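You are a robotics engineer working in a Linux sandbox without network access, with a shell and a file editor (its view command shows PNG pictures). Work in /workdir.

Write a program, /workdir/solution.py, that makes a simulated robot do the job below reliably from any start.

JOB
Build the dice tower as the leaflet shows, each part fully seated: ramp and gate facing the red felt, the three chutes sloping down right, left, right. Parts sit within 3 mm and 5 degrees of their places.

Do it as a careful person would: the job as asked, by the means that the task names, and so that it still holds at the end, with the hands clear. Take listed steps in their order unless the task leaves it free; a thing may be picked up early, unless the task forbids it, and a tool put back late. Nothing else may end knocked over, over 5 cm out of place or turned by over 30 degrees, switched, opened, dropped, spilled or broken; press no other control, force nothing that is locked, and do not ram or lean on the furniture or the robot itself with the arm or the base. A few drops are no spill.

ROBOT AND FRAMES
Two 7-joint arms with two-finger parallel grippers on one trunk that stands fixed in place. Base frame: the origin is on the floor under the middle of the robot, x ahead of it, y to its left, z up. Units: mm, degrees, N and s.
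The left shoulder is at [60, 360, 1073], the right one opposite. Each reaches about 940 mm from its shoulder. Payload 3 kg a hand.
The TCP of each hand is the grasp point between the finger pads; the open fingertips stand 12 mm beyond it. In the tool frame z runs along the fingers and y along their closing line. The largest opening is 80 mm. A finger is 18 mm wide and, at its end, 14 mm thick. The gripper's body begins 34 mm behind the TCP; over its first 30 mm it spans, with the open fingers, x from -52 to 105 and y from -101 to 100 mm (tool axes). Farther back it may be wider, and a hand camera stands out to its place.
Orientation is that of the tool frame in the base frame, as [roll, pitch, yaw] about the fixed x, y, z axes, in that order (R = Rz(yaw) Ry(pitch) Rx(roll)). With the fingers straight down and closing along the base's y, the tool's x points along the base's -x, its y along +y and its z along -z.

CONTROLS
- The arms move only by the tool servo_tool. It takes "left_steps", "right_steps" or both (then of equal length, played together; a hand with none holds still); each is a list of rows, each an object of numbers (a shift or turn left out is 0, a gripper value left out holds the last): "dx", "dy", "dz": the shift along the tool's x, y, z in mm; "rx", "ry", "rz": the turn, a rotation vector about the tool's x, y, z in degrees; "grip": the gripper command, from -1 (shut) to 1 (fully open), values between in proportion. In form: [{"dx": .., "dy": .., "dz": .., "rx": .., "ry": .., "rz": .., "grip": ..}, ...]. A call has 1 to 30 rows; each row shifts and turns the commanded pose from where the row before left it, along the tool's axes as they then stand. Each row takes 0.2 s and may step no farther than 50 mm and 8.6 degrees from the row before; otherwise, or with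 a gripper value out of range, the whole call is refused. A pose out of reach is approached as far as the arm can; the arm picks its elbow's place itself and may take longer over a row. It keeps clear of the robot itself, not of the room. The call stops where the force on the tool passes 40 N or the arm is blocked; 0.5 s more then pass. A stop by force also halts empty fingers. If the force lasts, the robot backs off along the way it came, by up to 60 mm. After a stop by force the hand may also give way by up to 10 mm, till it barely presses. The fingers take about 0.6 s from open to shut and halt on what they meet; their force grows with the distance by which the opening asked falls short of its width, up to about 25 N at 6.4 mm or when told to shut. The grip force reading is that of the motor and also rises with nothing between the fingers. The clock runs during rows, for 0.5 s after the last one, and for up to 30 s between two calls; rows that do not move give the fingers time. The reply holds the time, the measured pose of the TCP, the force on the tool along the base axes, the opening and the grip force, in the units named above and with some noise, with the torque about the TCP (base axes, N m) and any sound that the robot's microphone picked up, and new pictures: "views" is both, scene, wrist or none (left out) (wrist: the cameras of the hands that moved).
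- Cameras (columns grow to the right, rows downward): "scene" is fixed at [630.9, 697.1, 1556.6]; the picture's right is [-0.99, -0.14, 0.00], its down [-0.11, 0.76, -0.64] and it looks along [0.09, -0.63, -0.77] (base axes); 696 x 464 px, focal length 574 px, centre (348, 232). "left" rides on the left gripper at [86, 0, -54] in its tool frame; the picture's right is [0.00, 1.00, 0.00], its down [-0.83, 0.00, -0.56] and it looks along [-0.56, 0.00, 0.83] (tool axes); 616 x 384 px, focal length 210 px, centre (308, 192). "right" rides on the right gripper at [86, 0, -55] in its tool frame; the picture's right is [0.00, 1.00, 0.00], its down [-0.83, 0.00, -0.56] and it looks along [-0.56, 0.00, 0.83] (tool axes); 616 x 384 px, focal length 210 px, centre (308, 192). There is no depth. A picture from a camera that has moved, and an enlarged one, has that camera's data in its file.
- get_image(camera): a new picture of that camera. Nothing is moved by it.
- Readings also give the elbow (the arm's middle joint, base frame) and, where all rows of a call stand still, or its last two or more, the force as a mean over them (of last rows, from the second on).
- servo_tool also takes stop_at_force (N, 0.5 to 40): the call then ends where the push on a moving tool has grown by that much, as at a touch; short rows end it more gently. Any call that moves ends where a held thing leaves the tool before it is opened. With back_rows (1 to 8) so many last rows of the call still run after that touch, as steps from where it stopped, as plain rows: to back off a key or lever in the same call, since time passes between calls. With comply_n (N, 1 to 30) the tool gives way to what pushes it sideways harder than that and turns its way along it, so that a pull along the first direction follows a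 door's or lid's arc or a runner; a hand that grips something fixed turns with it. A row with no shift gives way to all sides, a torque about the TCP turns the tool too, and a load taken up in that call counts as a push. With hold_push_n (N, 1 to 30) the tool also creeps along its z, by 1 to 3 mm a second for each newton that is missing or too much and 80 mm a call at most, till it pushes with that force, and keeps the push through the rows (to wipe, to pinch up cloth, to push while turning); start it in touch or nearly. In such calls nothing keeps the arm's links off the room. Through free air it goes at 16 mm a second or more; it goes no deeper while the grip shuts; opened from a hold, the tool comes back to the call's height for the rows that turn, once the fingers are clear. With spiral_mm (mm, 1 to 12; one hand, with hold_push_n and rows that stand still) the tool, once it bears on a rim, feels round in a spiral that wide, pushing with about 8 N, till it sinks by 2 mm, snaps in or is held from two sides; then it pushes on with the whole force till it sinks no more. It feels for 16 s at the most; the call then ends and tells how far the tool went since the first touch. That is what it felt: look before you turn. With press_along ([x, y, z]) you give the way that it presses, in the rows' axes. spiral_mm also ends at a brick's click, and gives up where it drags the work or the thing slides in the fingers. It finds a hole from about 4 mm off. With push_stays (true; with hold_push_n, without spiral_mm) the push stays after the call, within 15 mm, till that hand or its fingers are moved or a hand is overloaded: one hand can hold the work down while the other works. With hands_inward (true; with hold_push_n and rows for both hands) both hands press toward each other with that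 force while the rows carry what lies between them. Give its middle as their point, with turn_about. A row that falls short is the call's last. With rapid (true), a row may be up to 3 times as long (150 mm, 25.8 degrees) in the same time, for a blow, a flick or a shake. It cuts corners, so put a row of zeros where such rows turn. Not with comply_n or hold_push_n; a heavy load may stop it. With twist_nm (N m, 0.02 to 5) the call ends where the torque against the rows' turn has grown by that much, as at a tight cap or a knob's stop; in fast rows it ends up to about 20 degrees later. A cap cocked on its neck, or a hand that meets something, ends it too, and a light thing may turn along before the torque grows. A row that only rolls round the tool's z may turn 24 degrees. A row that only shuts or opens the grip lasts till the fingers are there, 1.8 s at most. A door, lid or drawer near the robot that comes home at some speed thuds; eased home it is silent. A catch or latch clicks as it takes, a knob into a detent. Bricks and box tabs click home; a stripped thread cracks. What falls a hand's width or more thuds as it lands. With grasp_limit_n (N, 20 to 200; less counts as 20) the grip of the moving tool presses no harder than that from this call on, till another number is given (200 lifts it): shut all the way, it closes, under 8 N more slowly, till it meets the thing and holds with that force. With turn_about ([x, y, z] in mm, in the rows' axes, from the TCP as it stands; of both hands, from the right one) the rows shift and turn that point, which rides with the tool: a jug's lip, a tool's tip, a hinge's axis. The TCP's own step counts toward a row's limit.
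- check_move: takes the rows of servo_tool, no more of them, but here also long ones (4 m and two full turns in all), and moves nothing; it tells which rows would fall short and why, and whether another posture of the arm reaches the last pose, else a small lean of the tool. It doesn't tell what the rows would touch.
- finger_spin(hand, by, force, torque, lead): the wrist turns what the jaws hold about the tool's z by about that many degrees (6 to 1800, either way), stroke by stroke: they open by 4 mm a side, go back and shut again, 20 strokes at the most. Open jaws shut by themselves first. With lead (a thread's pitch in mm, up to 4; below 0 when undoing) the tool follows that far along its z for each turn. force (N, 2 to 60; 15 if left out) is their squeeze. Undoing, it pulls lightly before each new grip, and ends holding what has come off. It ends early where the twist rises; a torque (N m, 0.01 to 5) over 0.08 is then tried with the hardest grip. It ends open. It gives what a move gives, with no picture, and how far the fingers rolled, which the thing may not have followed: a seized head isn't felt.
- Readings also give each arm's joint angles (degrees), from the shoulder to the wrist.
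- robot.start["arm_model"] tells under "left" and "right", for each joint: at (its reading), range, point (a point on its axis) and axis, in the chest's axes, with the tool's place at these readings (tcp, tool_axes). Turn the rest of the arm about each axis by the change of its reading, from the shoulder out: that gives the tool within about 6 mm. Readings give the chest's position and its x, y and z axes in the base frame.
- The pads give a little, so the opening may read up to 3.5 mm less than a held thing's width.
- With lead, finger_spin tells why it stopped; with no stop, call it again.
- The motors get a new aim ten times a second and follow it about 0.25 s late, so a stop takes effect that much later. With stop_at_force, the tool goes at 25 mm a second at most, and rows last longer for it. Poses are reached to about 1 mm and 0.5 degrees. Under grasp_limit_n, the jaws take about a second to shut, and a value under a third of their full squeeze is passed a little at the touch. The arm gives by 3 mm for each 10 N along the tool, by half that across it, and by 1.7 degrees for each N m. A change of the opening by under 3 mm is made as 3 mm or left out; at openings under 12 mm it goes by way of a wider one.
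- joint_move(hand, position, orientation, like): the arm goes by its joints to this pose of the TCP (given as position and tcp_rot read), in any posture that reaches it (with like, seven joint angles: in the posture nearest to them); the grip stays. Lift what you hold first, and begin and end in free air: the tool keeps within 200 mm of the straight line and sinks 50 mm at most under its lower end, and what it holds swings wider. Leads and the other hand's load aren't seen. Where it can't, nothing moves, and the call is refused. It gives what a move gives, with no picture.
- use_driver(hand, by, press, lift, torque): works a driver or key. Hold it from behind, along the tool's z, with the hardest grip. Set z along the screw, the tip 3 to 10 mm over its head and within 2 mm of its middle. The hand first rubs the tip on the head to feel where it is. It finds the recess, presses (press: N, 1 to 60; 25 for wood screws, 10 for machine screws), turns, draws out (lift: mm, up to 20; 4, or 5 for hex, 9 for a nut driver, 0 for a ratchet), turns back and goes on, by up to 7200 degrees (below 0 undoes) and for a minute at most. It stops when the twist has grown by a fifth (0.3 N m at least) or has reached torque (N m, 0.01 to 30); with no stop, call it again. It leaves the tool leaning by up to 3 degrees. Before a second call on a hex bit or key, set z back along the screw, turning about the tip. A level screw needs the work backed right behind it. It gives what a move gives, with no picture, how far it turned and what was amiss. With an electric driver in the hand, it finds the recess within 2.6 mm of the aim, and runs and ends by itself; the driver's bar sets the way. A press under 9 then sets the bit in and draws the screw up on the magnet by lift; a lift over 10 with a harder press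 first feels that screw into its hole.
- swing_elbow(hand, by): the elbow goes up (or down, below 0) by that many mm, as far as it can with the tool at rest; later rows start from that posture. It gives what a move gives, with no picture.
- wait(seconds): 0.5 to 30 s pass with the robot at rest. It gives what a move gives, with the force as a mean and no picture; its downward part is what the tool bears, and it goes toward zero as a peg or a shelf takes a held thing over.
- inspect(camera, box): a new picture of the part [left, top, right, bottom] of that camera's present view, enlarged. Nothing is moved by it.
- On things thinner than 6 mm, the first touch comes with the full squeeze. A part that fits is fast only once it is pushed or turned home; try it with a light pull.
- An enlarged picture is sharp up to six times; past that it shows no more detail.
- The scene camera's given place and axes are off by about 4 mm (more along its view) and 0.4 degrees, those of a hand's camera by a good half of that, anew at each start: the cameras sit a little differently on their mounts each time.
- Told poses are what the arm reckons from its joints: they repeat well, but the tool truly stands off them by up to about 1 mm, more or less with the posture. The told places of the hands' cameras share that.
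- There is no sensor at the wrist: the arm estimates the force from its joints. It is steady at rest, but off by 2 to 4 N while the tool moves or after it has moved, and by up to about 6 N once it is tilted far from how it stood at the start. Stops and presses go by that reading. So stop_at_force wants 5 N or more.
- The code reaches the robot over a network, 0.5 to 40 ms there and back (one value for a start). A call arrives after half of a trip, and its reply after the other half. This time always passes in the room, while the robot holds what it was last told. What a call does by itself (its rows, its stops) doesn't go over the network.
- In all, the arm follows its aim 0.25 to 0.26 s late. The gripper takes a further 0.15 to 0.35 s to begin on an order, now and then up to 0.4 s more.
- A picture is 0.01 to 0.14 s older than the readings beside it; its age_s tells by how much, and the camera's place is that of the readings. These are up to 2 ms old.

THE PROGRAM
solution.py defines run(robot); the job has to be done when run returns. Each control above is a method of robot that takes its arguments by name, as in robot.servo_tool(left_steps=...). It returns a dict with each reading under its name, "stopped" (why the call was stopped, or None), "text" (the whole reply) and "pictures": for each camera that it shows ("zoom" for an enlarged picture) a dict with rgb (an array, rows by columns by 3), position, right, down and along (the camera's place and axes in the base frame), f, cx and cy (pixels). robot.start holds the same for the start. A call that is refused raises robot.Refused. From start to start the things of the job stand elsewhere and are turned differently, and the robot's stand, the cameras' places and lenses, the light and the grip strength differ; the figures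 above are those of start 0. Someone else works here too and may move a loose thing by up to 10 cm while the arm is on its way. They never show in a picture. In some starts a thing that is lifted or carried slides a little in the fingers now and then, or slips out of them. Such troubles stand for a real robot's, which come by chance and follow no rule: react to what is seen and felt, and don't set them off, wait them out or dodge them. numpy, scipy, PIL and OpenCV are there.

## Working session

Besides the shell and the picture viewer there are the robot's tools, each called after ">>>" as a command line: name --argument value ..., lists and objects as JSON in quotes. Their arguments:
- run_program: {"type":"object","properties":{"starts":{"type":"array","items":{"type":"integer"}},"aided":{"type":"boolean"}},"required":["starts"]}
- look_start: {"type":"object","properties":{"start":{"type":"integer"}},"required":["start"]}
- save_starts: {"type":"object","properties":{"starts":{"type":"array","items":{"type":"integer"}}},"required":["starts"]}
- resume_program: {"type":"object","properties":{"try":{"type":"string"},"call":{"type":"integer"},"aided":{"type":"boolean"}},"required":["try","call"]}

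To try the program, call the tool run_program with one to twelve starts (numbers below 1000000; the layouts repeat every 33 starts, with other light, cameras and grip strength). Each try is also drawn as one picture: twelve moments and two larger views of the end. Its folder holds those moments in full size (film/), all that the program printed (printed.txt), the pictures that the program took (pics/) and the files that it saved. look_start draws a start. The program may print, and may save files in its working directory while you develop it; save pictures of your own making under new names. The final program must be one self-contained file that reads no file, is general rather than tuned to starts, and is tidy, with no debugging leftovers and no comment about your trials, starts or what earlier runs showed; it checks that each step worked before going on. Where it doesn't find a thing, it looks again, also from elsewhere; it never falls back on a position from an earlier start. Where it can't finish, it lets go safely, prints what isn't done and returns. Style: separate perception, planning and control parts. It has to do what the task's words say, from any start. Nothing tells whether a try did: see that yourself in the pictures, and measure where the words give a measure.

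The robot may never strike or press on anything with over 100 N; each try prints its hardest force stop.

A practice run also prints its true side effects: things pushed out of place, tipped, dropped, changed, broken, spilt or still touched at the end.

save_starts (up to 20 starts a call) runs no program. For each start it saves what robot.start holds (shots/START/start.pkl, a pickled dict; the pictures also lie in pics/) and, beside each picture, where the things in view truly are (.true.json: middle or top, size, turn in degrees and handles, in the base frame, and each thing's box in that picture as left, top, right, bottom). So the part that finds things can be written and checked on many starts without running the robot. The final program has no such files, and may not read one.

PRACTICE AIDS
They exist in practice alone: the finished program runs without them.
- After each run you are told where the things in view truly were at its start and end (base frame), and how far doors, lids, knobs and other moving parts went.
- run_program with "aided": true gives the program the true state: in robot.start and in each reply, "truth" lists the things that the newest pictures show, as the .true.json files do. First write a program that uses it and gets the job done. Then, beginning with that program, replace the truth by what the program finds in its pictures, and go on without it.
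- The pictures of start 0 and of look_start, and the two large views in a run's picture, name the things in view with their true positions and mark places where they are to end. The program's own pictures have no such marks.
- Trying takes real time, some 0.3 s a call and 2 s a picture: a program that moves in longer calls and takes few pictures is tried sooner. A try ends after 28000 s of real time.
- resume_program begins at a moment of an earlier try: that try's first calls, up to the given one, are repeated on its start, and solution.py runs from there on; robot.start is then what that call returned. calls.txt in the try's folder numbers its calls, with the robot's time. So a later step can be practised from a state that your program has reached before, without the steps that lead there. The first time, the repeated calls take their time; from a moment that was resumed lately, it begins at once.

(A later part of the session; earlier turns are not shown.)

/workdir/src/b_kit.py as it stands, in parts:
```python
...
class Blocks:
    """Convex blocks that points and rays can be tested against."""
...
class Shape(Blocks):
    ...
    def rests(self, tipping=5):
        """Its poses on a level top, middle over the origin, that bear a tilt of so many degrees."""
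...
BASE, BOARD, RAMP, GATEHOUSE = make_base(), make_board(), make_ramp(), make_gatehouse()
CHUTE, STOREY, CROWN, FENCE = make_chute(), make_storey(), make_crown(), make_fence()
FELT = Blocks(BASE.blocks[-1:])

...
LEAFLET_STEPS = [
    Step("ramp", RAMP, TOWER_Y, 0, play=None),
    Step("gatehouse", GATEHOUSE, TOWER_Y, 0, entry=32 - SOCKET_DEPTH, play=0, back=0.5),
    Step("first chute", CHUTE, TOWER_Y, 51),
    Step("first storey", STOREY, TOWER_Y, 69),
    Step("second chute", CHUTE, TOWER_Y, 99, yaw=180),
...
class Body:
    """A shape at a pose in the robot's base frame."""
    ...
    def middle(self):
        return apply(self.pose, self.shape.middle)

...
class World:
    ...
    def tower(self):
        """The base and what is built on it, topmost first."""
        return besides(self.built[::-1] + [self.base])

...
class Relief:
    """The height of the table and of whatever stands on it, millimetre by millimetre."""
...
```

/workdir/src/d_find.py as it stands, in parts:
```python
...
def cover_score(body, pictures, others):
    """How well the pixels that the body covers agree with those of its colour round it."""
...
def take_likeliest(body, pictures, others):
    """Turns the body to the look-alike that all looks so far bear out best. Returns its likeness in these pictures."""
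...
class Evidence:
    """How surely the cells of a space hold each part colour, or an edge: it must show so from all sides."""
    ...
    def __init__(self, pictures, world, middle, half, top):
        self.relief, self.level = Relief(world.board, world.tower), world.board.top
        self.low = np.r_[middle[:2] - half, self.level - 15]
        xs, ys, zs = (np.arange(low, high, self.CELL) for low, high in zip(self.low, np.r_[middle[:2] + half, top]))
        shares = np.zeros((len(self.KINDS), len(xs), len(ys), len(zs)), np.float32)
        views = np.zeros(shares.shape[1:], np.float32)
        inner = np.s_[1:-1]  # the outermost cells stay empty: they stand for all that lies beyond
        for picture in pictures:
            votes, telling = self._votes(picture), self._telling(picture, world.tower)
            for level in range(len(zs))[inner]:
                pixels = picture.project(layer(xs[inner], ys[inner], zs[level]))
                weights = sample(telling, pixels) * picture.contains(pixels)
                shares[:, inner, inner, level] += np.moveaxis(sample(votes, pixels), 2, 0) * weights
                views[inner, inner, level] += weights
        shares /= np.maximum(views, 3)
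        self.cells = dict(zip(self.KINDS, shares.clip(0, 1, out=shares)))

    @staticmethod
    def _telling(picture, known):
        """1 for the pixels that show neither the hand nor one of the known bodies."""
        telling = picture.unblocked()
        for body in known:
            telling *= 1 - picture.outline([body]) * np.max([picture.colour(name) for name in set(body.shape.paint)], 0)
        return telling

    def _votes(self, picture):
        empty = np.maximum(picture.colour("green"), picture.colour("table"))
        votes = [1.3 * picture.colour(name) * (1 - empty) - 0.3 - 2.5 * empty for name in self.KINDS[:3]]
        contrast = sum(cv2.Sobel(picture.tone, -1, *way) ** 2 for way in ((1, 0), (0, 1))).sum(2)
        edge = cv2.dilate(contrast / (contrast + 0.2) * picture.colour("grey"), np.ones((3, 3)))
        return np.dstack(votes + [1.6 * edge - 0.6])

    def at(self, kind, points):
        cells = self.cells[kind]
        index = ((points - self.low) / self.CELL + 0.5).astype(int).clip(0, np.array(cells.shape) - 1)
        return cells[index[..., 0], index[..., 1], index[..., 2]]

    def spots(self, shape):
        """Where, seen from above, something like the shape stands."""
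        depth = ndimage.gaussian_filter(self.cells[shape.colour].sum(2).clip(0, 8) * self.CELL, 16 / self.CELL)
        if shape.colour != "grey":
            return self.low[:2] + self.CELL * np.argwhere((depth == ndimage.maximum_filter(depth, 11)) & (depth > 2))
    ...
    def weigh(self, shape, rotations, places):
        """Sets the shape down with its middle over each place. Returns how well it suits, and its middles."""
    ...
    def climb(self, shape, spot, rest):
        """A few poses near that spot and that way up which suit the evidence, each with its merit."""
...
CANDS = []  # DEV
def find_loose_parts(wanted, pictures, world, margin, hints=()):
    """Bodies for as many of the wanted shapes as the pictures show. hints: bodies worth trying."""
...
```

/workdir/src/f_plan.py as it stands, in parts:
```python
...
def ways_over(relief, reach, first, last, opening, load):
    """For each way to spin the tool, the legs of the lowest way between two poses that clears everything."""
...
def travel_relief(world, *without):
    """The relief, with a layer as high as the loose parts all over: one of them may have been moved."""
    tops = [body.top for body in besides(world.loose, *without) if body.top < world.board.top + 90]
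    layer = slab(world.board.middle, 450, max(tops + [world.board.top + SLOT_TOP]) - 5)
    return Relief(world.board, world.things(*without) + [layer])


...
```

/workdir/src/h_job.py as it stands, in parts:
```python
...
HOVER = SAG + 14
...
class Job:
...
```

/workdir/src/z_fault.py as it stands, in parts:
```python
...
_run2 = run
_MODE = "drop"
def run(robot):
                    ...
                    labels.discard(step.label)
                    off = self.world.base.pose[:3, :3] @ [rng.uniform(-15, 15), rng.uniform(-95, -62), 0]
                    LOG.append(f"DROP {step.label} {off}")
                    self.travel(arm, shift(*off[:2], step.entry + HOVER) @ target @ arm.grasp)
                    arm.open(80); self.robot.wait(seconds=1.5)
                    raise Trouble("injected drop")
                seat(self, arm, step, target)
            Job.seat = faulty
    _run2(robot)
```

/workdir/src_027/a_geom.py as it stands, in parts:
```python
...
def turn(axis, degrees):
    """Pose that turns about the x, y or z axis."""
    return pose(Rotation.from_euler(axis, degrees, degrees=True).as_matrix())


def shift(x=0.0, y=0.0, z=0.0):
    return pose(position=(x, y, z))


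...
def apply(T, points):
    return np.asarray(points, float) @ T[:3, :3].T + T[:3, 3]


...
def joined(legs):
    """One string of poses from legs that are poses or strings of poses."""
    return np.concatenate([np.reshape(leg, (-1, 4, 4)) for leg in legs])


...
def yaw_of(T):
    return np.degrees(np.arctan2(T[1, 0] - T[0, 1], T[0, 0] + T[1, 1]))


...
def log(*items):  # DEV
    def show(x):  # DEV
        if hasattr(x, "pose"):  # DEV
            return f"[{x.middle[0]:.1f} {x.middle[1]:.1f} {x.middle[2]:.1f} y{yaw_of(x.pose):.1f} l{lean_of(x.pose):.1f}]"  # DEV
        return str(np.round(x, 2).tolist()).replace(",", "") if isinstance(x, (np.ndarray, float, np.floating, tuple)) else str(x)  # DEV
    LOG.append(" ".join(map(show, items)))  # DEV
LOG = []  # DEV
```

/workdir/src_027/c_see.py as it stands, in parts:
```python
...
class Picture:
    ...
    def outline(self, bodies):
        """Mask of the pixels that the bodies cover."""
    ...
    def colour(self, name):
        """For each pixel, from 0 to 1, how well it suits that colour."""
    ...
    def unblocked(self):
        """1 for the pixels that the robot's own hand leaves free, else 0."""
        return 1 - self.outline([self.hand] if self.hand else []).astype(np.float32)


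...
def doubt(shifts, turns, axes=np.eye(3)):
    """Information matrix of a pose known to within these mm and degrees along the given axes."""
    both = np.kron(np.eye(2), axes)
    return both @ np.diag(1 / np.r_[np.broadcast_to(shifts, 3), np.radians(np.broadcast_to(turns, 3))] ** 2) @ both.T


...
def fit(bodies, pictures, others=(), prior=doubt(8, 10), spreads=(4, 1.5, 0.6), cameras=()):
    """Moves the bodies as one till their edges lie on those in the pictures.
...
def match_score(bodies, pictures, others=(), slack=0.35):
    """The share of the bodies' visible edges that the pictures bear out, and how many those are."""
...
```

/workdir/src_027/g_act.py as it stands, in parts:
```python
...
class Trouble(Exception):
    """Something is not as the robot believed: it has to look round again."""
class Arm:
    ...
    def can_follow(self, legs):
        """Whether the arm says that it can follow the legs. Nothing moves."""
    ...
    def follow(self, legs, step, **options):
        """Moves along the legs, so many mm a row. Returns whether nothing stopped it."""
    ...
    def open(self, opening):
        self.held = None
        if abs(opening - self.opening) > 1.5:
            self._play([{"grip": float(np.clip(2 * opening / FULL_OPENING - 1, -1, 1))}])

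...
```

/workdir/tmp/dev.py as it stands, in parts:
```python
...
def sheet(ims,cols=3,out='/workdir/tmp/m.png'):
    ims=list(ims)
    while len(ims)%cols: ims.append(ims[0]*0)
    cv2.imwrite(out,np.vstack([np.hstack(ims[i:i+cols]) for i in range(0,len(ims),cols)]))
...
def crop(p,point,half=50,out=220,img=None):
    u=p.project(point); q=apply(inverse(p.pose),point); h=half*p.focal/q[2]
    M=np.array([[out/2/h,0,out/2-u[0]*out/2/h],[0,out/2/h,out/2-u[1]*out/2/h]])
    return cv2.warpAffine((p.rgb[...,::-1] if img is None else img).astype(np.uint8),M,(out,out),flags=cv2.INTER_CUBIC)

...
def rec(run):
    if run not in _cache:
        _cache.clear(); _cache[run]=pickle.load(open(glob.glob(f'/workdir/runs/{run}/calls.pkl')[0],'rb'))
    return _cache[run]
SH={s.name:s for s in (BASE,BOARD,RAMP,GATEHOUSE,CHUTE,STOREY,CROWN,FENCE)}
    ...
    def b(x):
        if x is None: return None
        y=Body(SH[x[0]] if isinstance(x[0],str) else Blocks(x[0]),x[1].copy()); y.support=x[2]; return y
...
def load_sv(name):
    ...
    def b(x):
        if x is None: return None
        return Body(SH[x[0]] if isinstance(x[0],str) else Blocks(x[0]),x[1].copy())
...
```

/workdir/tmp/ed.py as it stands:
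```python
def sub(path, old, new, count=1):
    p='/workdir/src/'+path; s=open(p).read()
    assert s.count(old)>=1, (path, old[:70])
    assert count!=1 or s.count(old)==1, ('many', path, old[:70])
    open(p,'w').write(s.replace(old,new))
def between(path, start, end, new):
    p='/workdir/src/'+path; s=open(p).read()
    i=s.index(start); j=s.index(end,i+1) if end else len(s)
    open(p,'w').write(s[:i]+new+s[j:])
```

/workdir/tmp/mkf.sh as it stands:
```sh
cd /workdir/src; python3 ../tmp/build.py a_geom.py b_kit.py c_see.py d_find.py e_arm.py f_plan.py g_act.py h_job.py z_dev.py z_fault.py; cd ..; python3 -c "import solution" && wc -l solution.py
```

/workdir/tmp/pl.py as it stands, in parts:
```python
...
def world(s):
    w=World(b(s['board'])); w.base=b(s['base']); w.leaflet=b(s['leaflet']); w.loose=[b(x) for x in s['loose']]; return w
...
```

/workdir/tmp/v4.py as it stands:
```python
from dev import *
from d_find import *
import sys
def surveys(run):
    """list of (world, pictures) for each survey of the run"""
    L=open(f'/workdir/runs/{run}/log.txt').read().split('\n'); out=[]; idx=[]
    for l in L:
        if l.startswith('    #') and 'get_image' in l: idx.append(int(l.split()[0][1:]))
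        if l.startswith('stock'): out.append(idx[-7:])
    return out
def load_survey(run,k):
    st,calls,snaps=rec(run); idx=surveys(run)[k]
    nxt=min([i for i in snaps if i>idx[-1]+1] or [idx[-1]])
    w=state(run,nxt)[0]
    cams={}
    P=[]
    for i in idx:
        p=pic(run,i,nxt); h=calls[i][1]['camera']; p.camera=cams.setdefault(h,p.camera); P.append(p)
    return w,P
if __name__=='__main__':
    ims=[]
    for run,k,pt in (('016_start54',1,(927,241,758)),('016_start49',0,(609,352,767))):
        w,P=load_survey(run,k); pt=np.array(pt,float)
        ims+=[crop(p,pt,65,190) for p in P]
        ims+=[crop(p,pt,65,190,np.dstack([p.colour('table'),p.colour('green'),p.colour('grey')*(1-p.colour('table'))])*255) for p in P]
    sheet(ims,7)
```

```bash
cd /workdir/tmp; cat mksv.py; cat v6.py; cat v7.py | head -30; ls sv | tr '\n' ' '
```

```text
from v4 import *
import os,json
def pack_body(x): return None if x is None else (getattr(x.shape,'name',None) or x.shape.blocks,x.pose)
for run in sys.argv[1:]:
    start=int(run.split('start')[1])
    st,calls,snaps=rec(run)
    L=open(f'/workdir/runs/{run}/log.txt').read().split('\n')
    stocks=[l for l in L if l.startswith('stock')]
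    for k,idx in enumerate(surveys(run)):
        nb=int(stocks[k].split()[1])
        if nb==9: continue
        nxt=min([i for i in snaps if i>idx[-1]+1] or [idx[-1]])
        s=snaps[nxt]
        if s['base'] is None: continue
        pics=[dict(hand=calls[i][1]['camera'],data=list(calls[i][2]['pictures'].values())[0],tool=snaps[i]['arms'][calls[i][1]['camera']]['tool'],opening=snaps[i]['arms'][calls[i][1]['camera']]['opening']) for i in idx]
        truth=None
        if k==0:
            truth={}
            for f in glob.glob(f'/workdir/shots/{start%33}/pics/*.true.json'):
                for t in json.load(open(f))['things']: truth[(t['name'],tuple(t['centre']))]=t
            truth=[t for t in truth.values() if 'base' not in t['name'] and 'board' not in t['name']]
        pickle.dump(dict(snap=s,pics=pics,truth=truth),open(f'sv/{run}_{k}.pkl','wb'))
from dev import *
from d_find import *
import os
NM={'dice ramp':RAMP,'gatehouse':GATEHOUSE,'dice chute':CHUTE,'tower storey':STOREY,'tower crown':CROWN,'dice fence':FENCE}
EXTRA={'016_start54':[(STOREY,(927,241,758))],'016_start49':[(STOREY,(609,352,767))]}
names=sorted(x[:-4] for x in os.listdir('sv'))
if len(sys.argv)>2: names=[n for n in names if any(a in n for a in sys.argv[2:])]
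if sys.argv[1]!='a': names=names[int(sys.argv[1])::2]
for name in names:
    w,P,truth=load_sv(name); old=w.loose; w.loose=[]
    steps=LEAFLET_STEPS[len(w.built):]; t=time.time()
    found=find_loose_parts([s.shape for s in steps],P,w,120)
    ref=[(NM[x['name']],np.array(x['centre'])) for x in truth] if truth else [(b.shape,b.middle) for b in old]
    for s,p in EXTRA.get(name[:11],[]):
        if not truth and not any(np.linalg.norm(p-q)<9 for _,q in ref): ref.append((s,np.array(p)))
    miss=[(s.name,p.round()) for s,p in ref if not any(b.shape is s and np.linalg.norm(b.middle-p)<4 for b in found)]
    extra=[(b.shape.name,b.middle.round()) for b in found if not any(b.shape is s and np.linalg.norm(b.middle-p)<4 for s,p in ref)]
    def parts(b): return (round(match_score([b],P,w.tower)[0],2),round(float(cover_score(b,P,w.tower)),2))
    grey=[(sc,b) for sc,b in CANDS if b.shape.colour=='grey']
    true=[max([(sc,b) for sc,b in grey if b.shape is s and np.linalg.norm(b.middle-p)<4] or [(0,None)],key=lambda x:x[0]) for s,p in ref if s.colour=='grey']
    false=sorted([(sc,b) for sc,b in grey if all(np.linalg.norm(b.middle-p)>35 for s,p in ref)],key=lambda x:-x[0])[:1]
    print(name[4:],'%.0fs'%(time.time()-t),len(grey),'T',*[parts(b) if b else None for sc,b in true],'F',*[parts(b) for sc,b in false],'MISS' if miss else '',*miss,'EXTRA' if extra else '',*extra,flush=True)
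from dev import *
from d_find import *
import os
names=sorted(x[:-4] for x in os.listdir('sv'))[int(sys.argv[1])::2]
for name in names:
    w,P,truth=load_sv(name); old=[b for b in w.loose if b.shape is RAMP]; w.loose=[]
    if w.built: continue
    found=[b for b in find_loose_parts([RAMP,CHUTE,CHUTE,CHUTE],P,w,120) if b.shape is RAMP]
    print(name,[np.round(gap(b.pose,o.pose),1).tolist() for b in found for o in old],[np.round(b.support[0]-b.support[1:].max(),2) for b in found],flush=True)
014_start0_0.pkl 014_start0_1.pkl 014_start1_0.pkl 014_start1_1.pkl 014_start1_2.pkl 014_start1_3.pkl 014_start1_4.pkl 014_start1_5.pkl 014_start23_0.pkl 014_start23_1.pkl 014_start25_0.pkl 014_start25_1.pkl 014_start31_0.pkl 014_start31_1.pkl 014_start31_2.pkl 014_start31_3.pkl 015_start35_0.pkl 015_start35_1.pkl 015_start37_0.pkl 015_start38_0.pkl 015_start39_0.pkl 015_start40_0.pkl 015_start40_1.pkl 015_start41_0.pkl 015_start42_0.pkl 015_start43_0.pkl 015_start43_1.pkl 015_start43_2.pkl 015_start43_3.pkl 016_start45_0.pkl 016_start46_0.pkl 016_start47_0.pkl 016_start47_1.pkl 016_start48_0.pkl 016_start48_1.pkl 016_start49_0.pkl 016_start49_1.pkl 016_start49_2.pkl 016_start50_0.pkl 016_start51_0.pkl 016_start52_0.pkl 016_start52_1.pkl 016_start52_2.pkl 016_start53_0.pkl 016_start53_1.pkl 016_start53_2.pkl 016_start54_0.pkl 016_start54_1.pkl 016_start54_2.pkl 016_start54_3.pkl 016_start54_4.pkl 016_start54_5.pkl 017_start55_0.pkl 017_start55_1.pkl 017_start57_0.pkl 017_start57_1.pkl 017_start59_0.pkl 017_start59_1.pkl 017_start59_2.pkl 017_start60_0.pkl 017_start61_0.pkl 017_start62_0.pkl 017_start62_1.pkl 017_start63_0.pkl 017_start65_0.pkl 021_start90_0.pkl 021_start90_1.pkl 022_start100_0.pkl 022_start100_1.pkl 022_start100_2.pkl 022_start100_3.pkl 022_start100_4.pkl 022_start100_5.pkl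 022_start100_6.pkl 022_start101_0.pkl 022_start105_0.pkl 022_start105_1.pkl 022_start105_2.pkl 022_start107_0.pkl 022_start107_1.pkl 022_start107_2.pkl 022_start109_0.pkl 022_start109_1.pkl 027_start150_1.pkl 027_start150_2.pkl 
```

```bash
cd /workdir/tmp; grep -n "def surveys" -A 12 v4.py; mkdir -p sv2; cat > mksv3.py <<'EOF'
from dev import *
import os
for run in sys.argv[1:]:
    st,calls,snaps=rec(run)
    L=open(f'/workdir/runs/{run}/log.txt').read().split('\n')
    # surveys: the get_image calls before each 'stock' line, back to the last TROUBLE or the start
    idx=[];k=0
    for l in L:
        if l.startswith('TROUBLE') or l.startswith('stock') and False: idx=[]
        if l.startswith('    #') and 'get_image' in l: idx.append(int(l.split()[0][1:]))
        if l.startswith('stock'):
            nb=int(l.split()[1])
            if k and nb<9:
                nxt=min([i for i in snaps if i>idx[-1]] or [idx[-1]]); s=snaps[nxt]
                pics=[dict(hand=calls[i][1]['camera'],data=list(calls[i][2]['pictures'].values())[0],tool=snaps[i]['arms'][calls[i][1]['camera']]['tool'],opening=snaps[i]['arms'][calls[i][1]['camera']]['opening']) for i in idx]
                truth=[]
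                for i in idx:
                    for t in calls[i][2]['truth']:
                        if not any(t['name']==u['name'] and np.linalg.norm(np.subtract(t['centre'],u['centre']))<3 for u in truth): truth.append(t)
                truth=[t for t in truth if t['name'] in ('dice ramp','gatehouse','dice chute','tower storey','tower crown','dice fence') and not any(np.linalg.norm(apply(b[1],SH[b[0]].middle)-t['centre'])<5 and SH[b[0]].name in t['name'] for b in s['built'])]
                pickle.dump(dict(snap=s,pics=pics,truth=truth),open(f'sv2/{run}_{k}.pkl','wb'))
                print(run,k,len(idx),nb,[(t['name'][-6:],t['centre'],t.get('tilt')) for t in truth if np.hypot(*(np.array(t['centre'][:2])-s['base'][1][:2,3]))<90])
            k+=1; idx=[]
EOF
python mksv3.py 030_start112 030_start113 030_start117 030_start119 030_start124 030_start150
```

```text
4:def surveys(run):
5-    """list of (world, pictures) for each survey of the run"""
6-    L=open(f'/workdir/runs/{run}/log.txt').read().split('\n'); out=[]; idx=[]
7-    for l in L:
8-        if l.startswith('    #') and 'get_image' in l: idx.append(int(l.split()[0][1:]))
9-        if l.startswith('stock'): out.append(idx[-7:])
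10-    return out
11-def load_survey(run,k):
12-    st,calls,snaps=rec(run); idx=surveys(run)[k]
13-    nxt=min([i for i in snaps if i>idx[-1]+1] or [idx[-1]])
14-    w=state(run,nxt)[0]
15-    cams={}
16-    P=[]
030_start112 1 7 3 [('storey', [676.0, 66.0, 772.0], 0), (' crown', [698.0, -22.0, 762.0], 0)]
030_start112 2 13 5 [('storey', [676.0, 66.0, 772.0], 0), (' crown', [698.0, -22.0, 762.0], 0)]
030_start112 3 13 5 [('storey', [676.0, 66.0, 772.0], 0), (' crown', [698.0, -22.0, 762.0], 0)]
030_start112 4 13 5 [('storey', [676.0, 66.0, 772.0], 0), (' crown', [698.0, -22.0, 762.0], 0)]
030_start112 5 13 5 [('storey', [676.0, 66.0, 772.0], 0), (' crown', [698.0, -22.0, 762.0], 0)]
030_start113 1 7 5 [('storey', [673.0, 78.0, 782.0], 17)]
030_start113 2 7 7 [(' crown', [680.0, 82.0, 775.0], 17)]
030_start117 1 7 3 [('storey', [681.0, 81.0, 772.0], 0)]
030_start117 2 7 4 [('storey', [681.0, 81.0, 772.0], 0)]
030_start117 3 7 4 [('storey', [681.0, 81.0, 772.0], 0), (' chute', [706.0, 126.0, 778.0], 49)]
030_start117 4 13 5 [('storey', [681.0, 81.0, 772.0], 0), (' chute', [706.0, 126.0, 778.0], 49)]
030_start117 5 13 5 [('storey', [681.0, 81.0, 772.0], 0), (' chute', [706.0, 126.0, 778.0], 49)]
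030_start117 6 13 5 [('storey', [681.0, 81.0, 772.0], 0), (' chute', [706.0, 126.0, 778.0], 49)]
030_start117 7 13 5 [('storey', [681.0, 81.0, 772.0], 0), (' chute', [706.0, 126.0, 778.0], 49)]
030_start119 1 7 3 [('storey', [697.0, 72.0, 772.0], 0)]
030_start119 2 7 4 [(' chute', [678.0, 72.0, 798.0], 9), ('storey', [697.0, 72.0, 772.0], 0)]
030_start119 3 13 5 [(' chute', [678.0, 72.0, 798.0], 9), ('storey', [697.0, 72.0, 772.0], 0)]
030_start119 4 13 5 [(' chute', [678.0, 72.0, 798.0], 9), ('storey', [697.0, 72.0, 772.0], 0)]
030_start119 5 13 5 [(' chute', [678.0, 72.0, 798.0], 9), ('storey', [697.0, 72.0, 772.0], 0)]
030_start119 6 13 5 [(' chute', [678.0, 72.0, 798.0], 9), ('storey', [697.0, 72.0, 772.0], 0)]
030_start124 1 7 4 [(' chute', [738.0, 80.0, 766.0], 0)]
030_start124 2 7 5 [('storey', [731.0, 81.0, 780.0], 18)]
030_start124 3 13 5 [('storey', [731.0, 81.0, 780.0], 18)]
030_start150 1 7 3 [('storey', [668.0, 77.0, 781.0], 16)]
030_start150 2 7 4 [('storey', [668.0, 77.0, 781.0], 16)]
030_start150 3 7 4 [('storey', [666.0, 78.0, 781.0], 19)]
030_start150 4 7 4 [('storey', [666.0, 78.0, 781.0], 19)]
```

```bash
cd /workdir/tmp; cat > v10.py <<'EOF'
from dev import *
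from d_find import *
import os
NM={'dice ramp':RAMP,'gatehouse':GATEHOUSE,'dice chute':CHUTE,'tower storey':STOREY,'tower crown':CROWN,'dice fence':FENCE}
names=sorted(x[:-4] for x in os.listdir('sv2'))
if len(sys.argv)>2: names=[n for n in names if any(a in n for a in sys.argv[2:])]
if sys.argv[1]!='a': names=names[int(sys.argv[1])::2]
for name in names:
    w,P,truth=load_sv('../sv2/'+name); w.loose=[]
    steps=LEAFLET_STEPS[len(w.built):]; t=time.time()
    found=find_loose_parts([s.shape for s in steps],P,w,120)
    ref=[(NM[x['name']],np.array(x['centre'])) for x in truth]
    miss=[(s.name,p.round().tolist()) for s,p in ref if not any(b.shape is s and np.linalg.norm(b.middle-p)<4 for b in found)]
    extra=[(b.shape.name,b.middle.round().tolist()) for b in found if not any(b.shape is s and np.linalg.norm(b.middle-p)<4 for s,p in ref)]
    def parts(b): return (round(match_score([b],P,w.tower)[0],2),round(float(cover_score(b,P,w.tower)),2))
    grey=[(sc,b) for sc,b in CANDS if b.shape.colour=='grey']
    true=[max([(sc,b) for sc,b in grey if b.shape is s and np.linalg.norm(b.middle-p)<4] or [(0,None)],key=lambda x:x[0]) for s,p in ref if s.colour=='grey']
    false=sorted([(sc,b) for sc,b in grey if all(np.linalg.norm(b.middle-p)>15 for s,p in ref)],key=lambda x:-x[0])[:1]
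    print(name[4:],'%.0fs'%(time.time()-t),len(grey),'T',*[parts(b) if b else None for sc,b in true],'F',*[parts(b) for sc,b in false],'MISS' if miss else '',*miss,'EXTRA' if extra else '',*extra,flush=True)
EOF
(OMP_NUM_THREADS=1 python v10.py 0 > o0.txt 2>&1 &  OMP_NUM_THREADS=1 python v10.py 1 > o1.txt 2>&1; wait); sort o0.txt o1.txt
python - <<'EOF'
from dev import *
ims=[]
for n in ('030_start112_1','030_start119_2','030_start124_2'):
    w,P,t=load_sv('../sv2/'+n)
    ims+=[crop(p,apply(w.base.pose,(0,-10,15)),85,210) for p in P]
sheet(ims,7)
EOF
```

```text
start112_1 14s 3 T None (0.5, 0.77) F MISS ('storey', [676.0, 66.0, 772.0]) 
start112_2 17s 0 T None F MISS ('storey', [676.0, 66.0, 772.0]) 
start112_3 20s 0 T None F MISS ('storey', [676.0, 66.0, 772.0]) 
start112_4 20s 0 T None F MISS ('storey', [676.0, 66.0, 772.0]) 
start112_5 18s 0 T None F MISS ('storey', [676.0, 66.0, 772.0]) 
start113_1 11s 1 T (0.51, 0.81) F  
start113_2 9s 0 T F  
start117_1 14s 7 T None (0.49, 0.71) F (0.3, 0.68) MISS ('storey', [681.0, 81.0, 772.0]) 
start117_2 12s 0 T None F MISS ('storey', [681.0, 81.0, 772.0]) 
start117_3 16s 0 T None F MISS ('storey', [681.0, 81.0, 772.0]) 
start117_4 17s 0 T None F MISS ('storey', [681.0, 81.0, 772.0]) 
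start117_5 19s 0 T None F MISS ('storey', [681.0, 81.0, 772.0]) 
start117_6 16s 0 T None F MISS ('storey', [681.0, 81.0, 772.0]) 
start117_7 18s 0 T None F MISS ('storey', [681.0, 81.0, 772.0]) 
start119_1 14s 6 T (0.64, 0.76) None F (0.27, 0.54) MISS ('storey', [697.0, 72.0, 772.0]) 
start119_2 16s 0 T None F MISS ('chute', [678.0, 72.0, 798.0]) ('storey', [697.0, 72.0, 772.0]) EXTRA ('chute', [681.0, 52.0, 778.0])
start119_3 24s 0 T None F MISS ('chute', [678.0, 72.0, 798.0]) ('storey', [697.0, 72.0, 772.0]) EXTRA ('chute', [695.0, 72.0, 778.0])
start119_4 24s 0 T None F MISS ('storey', [697.0, 72.0, 772.0]) 
start119_5 25s 0 T None F MISS ('chute', [678.0, 72.0, 798.0]) ('storey', [697.0, 72.0, 772.0]) EXTRA ('chute', [669.0, 72.0, 796.0])
start119_6 25s 0 T None F MISS ('chute', [678.0, 72.0, 798.0]) ('storey', [697.0, 72.0, 772.0]) EXTRA ('chute', [682.0, 51.0, 779.0])
start124_1 16s 3 T (0.57, 0.68) F  
start124_2 11s 0 T None F MISS ('storey', [731.0, 81.0, 780.0]) 
start124_3 18s 2 T (0.53, 0.9) F  
start150_1 15s 6 T (0.45, 0.8) (0.53, 0.71) F (0.16, 0.31)  
start150_2 16s 2 T (0.46, 0.82) F  
start150_3 15s 1 T (0.46, 0.8) F  
start150_4 16s 3 T (0.46, 0.8) F  
```

View /workdir/tmp/m.png

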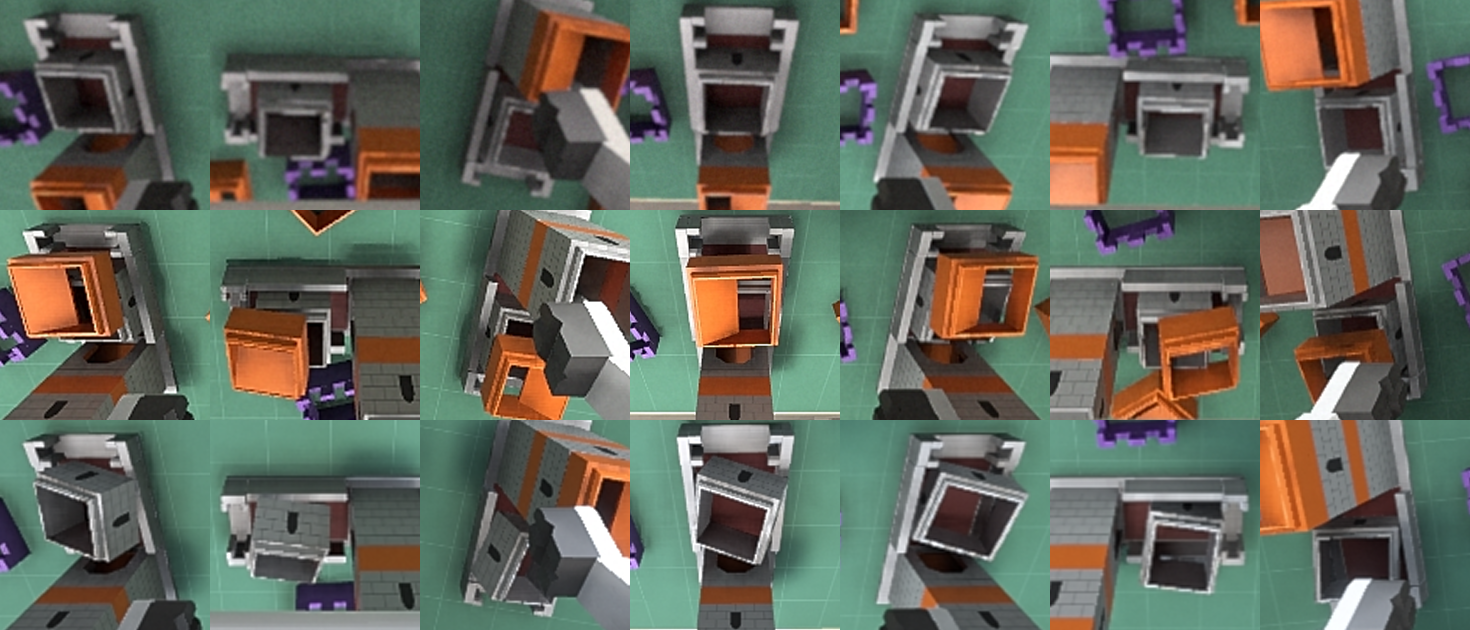

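```bash
cd /workdir/tmp; grep -n "FELT" ../src/*.py; cat > e2.py <<'EOF'
from ed import *
sub('b_kit.py', 'FELT = Blocks(BASE.blocks[-1:])', 'FELT, TRAY_WALLS = Blocks(BASE.blocks[-1:]), Blocks(BASE.blocks[1:-1])')
between('d_find.py', '    @staticmethod\n    def _telling', '    def at(self', '''    @staticmethod
    def _telling(picture, world, felt):
        """1 for the pixels that show neither the hand nor the tower."""
        telling = picture.unblocked()
        for body in world.tower:
            colours = np.max([picture.colour(name) for name in set(body.shape.paint)], 0)
            telling *= 1 - (picture.outline([body]) & ~felt) * colours
        return telling

    def _votes(self, picture, felt):
        empty = np.max([picture.colour("green"), picture.colour("table"), felt * picture.colour("red")], 0)
        votes = [1.3 * picture.colour(name) * (1 - empty) - 0.3 - 2.5 * empty for name in self.KINDS[:3]]
        contrast = sum(cv2.Sobel(picture.tone, -1, *way) ** 2 for way in ((1, 0), (0, 1))).sum(2)
        edge = cv2.dilate(contrast / (contrast + 0.2) * picture.colour("grey"), np.ones((3, 3)))
        return np.dstack(votes + [1.6 * edge - 0.6])

''')
sub('d_find.py', '''            votes, telling = self._votes(picture), self._telling(picture, world.tower)
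''', '''            felt = picture.outline([Body(FELT, world.base.pose)])
            felt &= ~picture.outline([Body(TRAY_WALLS, world.base.pose)] + world.built)
            votes, telling = self._votes(picture, felt), self._telling(picture, world, felt)
''')
EOF
python e2.py; (OMP_NUM_THREADS=1 python v10.py 0 112_1 112_2 113 117_1 117_2 117_3 119_1 119_2 119_3 124 150_1 150_3 > o0.txt 2>&1 &  OMP_NUM_THREADS=1 python v10.py 1 112_1 112_2 113 117_1 117_2 117_3 119_1 119_2 119_3 124 150_1 150_3 > o1.txt 2>&1; wait); sort o0.txt o1.txt
```

```text
../src/b_kit.py:208:FELT = Blocks(BASE.blocks[-1:])
../src/d_find.py:153:    return find_patch(pictures, "red", FELT.size[:2], board.middle, 280, [board.top + FLOOR], 4)
../src/d_find.py:166:        found += [tried(felt @ turn("z", yaw) @ shift(0, -FELT.middle[1], -FLOOR)) for yaw in (0, 180)]
start112_1 13s 3 T None (0.5, 0.77) F MISS ('storey', [676.0, 66.0, 772.0]) 
start112_2 17s 0 T None F MISS ('storey', [676.0, 66.0, 772.0]) 
start113_1 11s 4 T (0.51, 0.81) F  
start113_2 11s 0 T F  
start117_1 16s 12 T (0.48, 0.9) (0.49, 0.71) F (0.3, 0.68)  
start117_2 13s 2 T (0.48, 0.88) F  
start117_3 17s 4 T (0.38, 0.73) F (0.13, 0.44)  
start119_1 17s 8 T (0.64, 0.76) (0.6, 0.87) F (0.27, 0.54)  
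start119_2 16s 0 T None F MISS ('storey', [697.0, 72.0, 772.0]) 
start119_3 27s 0 T None F MISS ('storey', [697.0, 72.0, 772.0]) 
start124_1 15s 3 T (0.57, 0.68) F  
start124_2 12s 3 T (0.44, 0.84) F  
start124_3 19s 6 T (0.53, 0.89) F  
start150_1 15s 6 T (0.45, 0.82) (0.53, 0.71) F (0.16, 0.31)  
start150_3 16s 4 T (0.46, 0.8) F  
```

```bash
cd /workdir/tmp; cat > v11.py <<'EOF'
from dev import *
from d_find import *
for n in ('030_start112_1','030_start112_2','030_start117_2','030_start119_1'):
    w,P,t=load_sv('../sv2/'+n)
    c=np.array([x['centre'] for x in t if 'storey' in x['name'] and abs(x['centre'][1]-70)<30][0]); yaw=[x['yaw'] for x in t if list(x['centre'])==list(c)][0]
    ev=Evidence(P,w,w.built[1].middle,125,w.height+70)
    print(n,ev.weigh(STOREY,turn('z',yaw_of(w.base.pose))[:3,:3],c[None,:2]),ev.spots(STOREY).round())
    print([ (round(float(m),2),apply(p,STOREY.middle).round().tolist()) for m,p in ev.climb(STOREY,c[:2],STOREY.rests()[0])],[r[2,2] for r in STOREY.rests()])
    b=Body(STOREY,shift(*(c-STOREY.middle))@turn('z',yaw)); print('  fit',fit([b],P,w.tower,doubt(5,8),(3.5,1.5)),take_likeliest(b,P,w.tower))
    if n=='030_start112_1':
        ims=[]
        for k in ('grey','red','table'): ims+=[crop(p,apply(w.base.pose,(0,-10,15)),85,200,np.dstack([p.colour(k)*255]*3)) for p in P]
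        sheet(ims,7)
EOF
python v11.py
```

```text
030_start112_1 (array([0.7148395]), array([[676.        ,  66.        , 771.94561768]])) [[674.  17.]
 [674.  53.]]
[(0.04, [660.0, 67.0, 782.0]), (0.0, [666.0, 54.0, 786.0]), (-0.05, [676.0, 57.0, 782.0]), (-0.05, [656.0, 45.0, 797.0]), (-0.08, [685.0, 37.0, 799.0])] [np.float64(2.220446049250313e-16), np.float64(1.0), np.float64(-1.0)]
  fit 0.4725416517206994 0.6881448733781261
030_start112_2 (array([0.65723852]), array([[676.        ,  66.        , 771.43341064]])) [[674.  17.]
 [674.  53.]]
[(0.12, [660.0, 65.0, 781.0]), (-0.0, [675.0, 56.0, 782.0]), (-0.02, [677.0, 77.0, 782.0]), (-0.03, [675.0, 74.0, 782.0]), (-0.08, [651.0, 44.0, 794.0])] [np.float64(2.220446049250313e-16), np.float64(1.0), np.float64(-1.0)]
  fit 0.44954099150362353 0.6508559976610677
030_start117_2 (array([0.68696308]), array([[681.       ,  81.       , 774.0904541]])) [[685.  34.]
 [685.  82.]]
[(0.0, [683.0, 71.0, 784.0]), (0.0, [683.0, 71.0, 784.0]), (-0.0, [683.0, 70.0, 784.0]), (-0.03, [698.0, 81.0, 785.0]), (-0.06, [685.0, 64.0, 794.0])] [np.float64(2.220446049250313e-16), np.float64(1.0), np.float64(-1.0)]
  fit 0.4587851509626448 0.6642019622115165
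030_start119_1 (array([0.13466242]), array([[697.        ,  72.        , 786.69482422]])) [[694.  24.]]
[(0.04, [696.0, 61.0, 782.0]), (0.04, [697.0, 60.0, 782.0]), (0.02, [713.0, 71.0, 782.0]), (0.02, [696.0, 63.0, 782.0]), (-0.01, [697.0, 60.0, 782.0])] [np.float64(2.220446049250313e-16), np.float64(1.0), np.float64(-1.0)]
  fit 0.5907385312026364 0.7289461474868468
```

View /workdir/tmp/m.png

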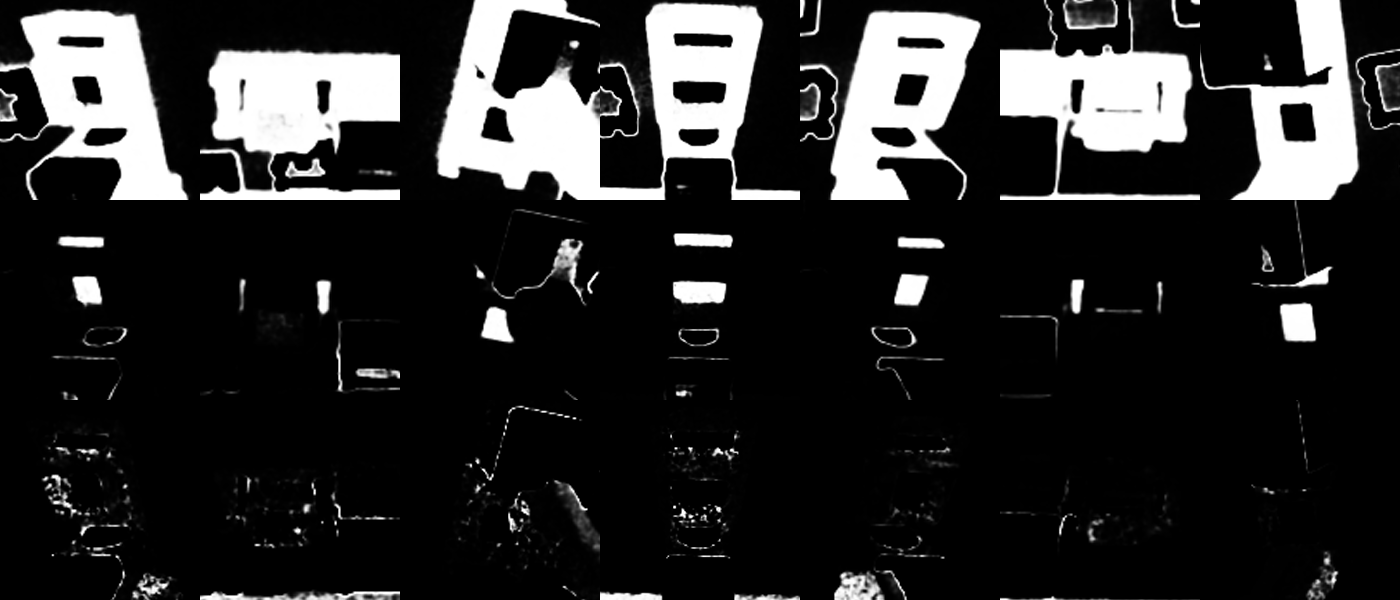

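```bash
cd /workdir/tmp; cat > e2.py <<'EOF'
from ed import *
sub('d_find.py', '''        self.relief, self.level = Relief(world.board, world.tower), world.board.top
''', '''        self.relief, self.level = Relief(world.board, world.tower), world.board.top
        self.relief.heights = cv2.erode(self.relief.heights, np.ones((7, 7)))  # so a rough guess drops into the tray
''')
EOF
python e2.py; (OMP_NUM_THREADS=1 python v10.py 0 > o0.txt 2>&1 &  OMP_NUM_THREADS=1 python v10.py 1 > o1.txt 2>&1; wait); sort o0.txt o1.txt
```

```text
start112_1 15s 9 T (0.47, 0.9) (0.5, 0.77) F (0.15, 0.49)  
start112_2 20s 4 T (0.47, 0.85) F  
start112_3 21s 5 T (0.47, 0.84) F  
start112_4 20s 4 T (0.46, 0.86) F  
start112_5 18s 5 T (0.44, 0.84) F (0.14, 0.46)  
start113_1 12s 6 T (0.51, 0.8) F  
start113_2 10s 0 T F  
start117_1 15s 12 T (0.49, 0.9) (0.49, 0.71) F (0.3, 0.68)  
start117_2 14s 5 T (0.47, 0.87) F (0.15, 0.5)  
start117_3 17s 4 T (0.38, 0.73) F (0.14, 0.47)  
start117_4 21s 3 T (0.38, 0.73) F (0.14, 0.47)  
start117_5 24s 4 T (0.4, 0.75) F (0.14, 0.43)  
start117_6 24s 3 T (0.37, 0.72) F  
start117_7 24s 3 T (0.38, 0.73) F  
start119_1 16s 11 T (0.64, 0.76) (0.6, 0.87) F (0.27, 0.54)  
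start119_2 16s 0 T None F MISS ('storey', [697.0, 72.0, 772.0]) 
start119_3 23s 0 T None F MISS ('storey', [697.0, 72.0, 772.0]) 
start119_4 24s 0 T None F MISS ('chute', [678.0, 72.0, 798.0]) ('storey', [697.0, 72.0, 772.0]) EXTRA ('chute', [677.0, 70.0, 788.0])
start119_5 26s 2 T (0.22, 0.42) F MISS ('storey', [697.0, 72.0, 772.0]) 
start119_6 26s 0 T None F MISS ('storey', [697.0, 72.0, 772.0]) 
start124_1 14s 3 T (0.57, 0.68) F  
start124_2 12s 8 T (0.55, 0.87) F  
start124_3 19s 7 T (0.53, 0.89) F  
start150_1 15s 10 T (0.45, 0.82) (0.53, 0.71) F (0.16, 0.31)  
start150_2 16s 6 T (0.46, 0.82) F  
start150_3 17s 4 T (0.46, 0.8) F  
start150_4 16s 4 T (0.46, 0.79) F  
```

```bash
cd /workdir/tmp; (OMP_NUM_THREADS=1 python v6.py 0 _0 > o0.txt 2>&1 &  OMP_NUM_THREADS=1 python v6.py 1 _0 > o1.txt 2>&1; wait); cat o0.txt o1.txt | wc -l; grep -E "MISS|EXTRA|Error" o0.txt o1.txt; python - <<'EOF'
import re
p='/workdir/src/z_fault.py'; s=open(p).read()
s=s.replace('_MODE = "drop"','_MODE = "way"').replace('    _run2(robot)','''        if _MODE == "way":
            seat = Job.seat
            labels = set(rng.choice([s.label for s in LEAFLET_STEPS], 3, replace=False))
            def faulty(self, arm, step, target):
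                if step.label in labels:
                    labels.discard(step.label)
                    goal = shift(z=step.entry + HOVER) @ target @ arm.grasp
                    relief = travel_relief(self.world, arm.held)
                    way = next((legs for legs in ways_over(relief, arm.reach, arm.tool, goal, arm.opening, arm.load) if arm.can_follow([joined(legs)])), None)
                    if way is not None:
                        poses = joined(way); share = rng.uniform(0.35, 0.95)
                        arm.follow([poses[:max(int(len(poses) * share), 1)]], 25)
                        LOG.append(f"DROP {step.label} {share:.2f} {arm.held.middle.round()}")
                        arm.open(min(arm.opening + 12, 80)); self.robot.wait(seconds=1.5)
                        raise Trouble("injected drop")
                seat(self, arm, step, target)
            Job.seat = faulty
    _run2(robot)''')
open(p,'w').write(s)
EOF
bash mkf.sh
```

```text
37
2139 solution.py
```

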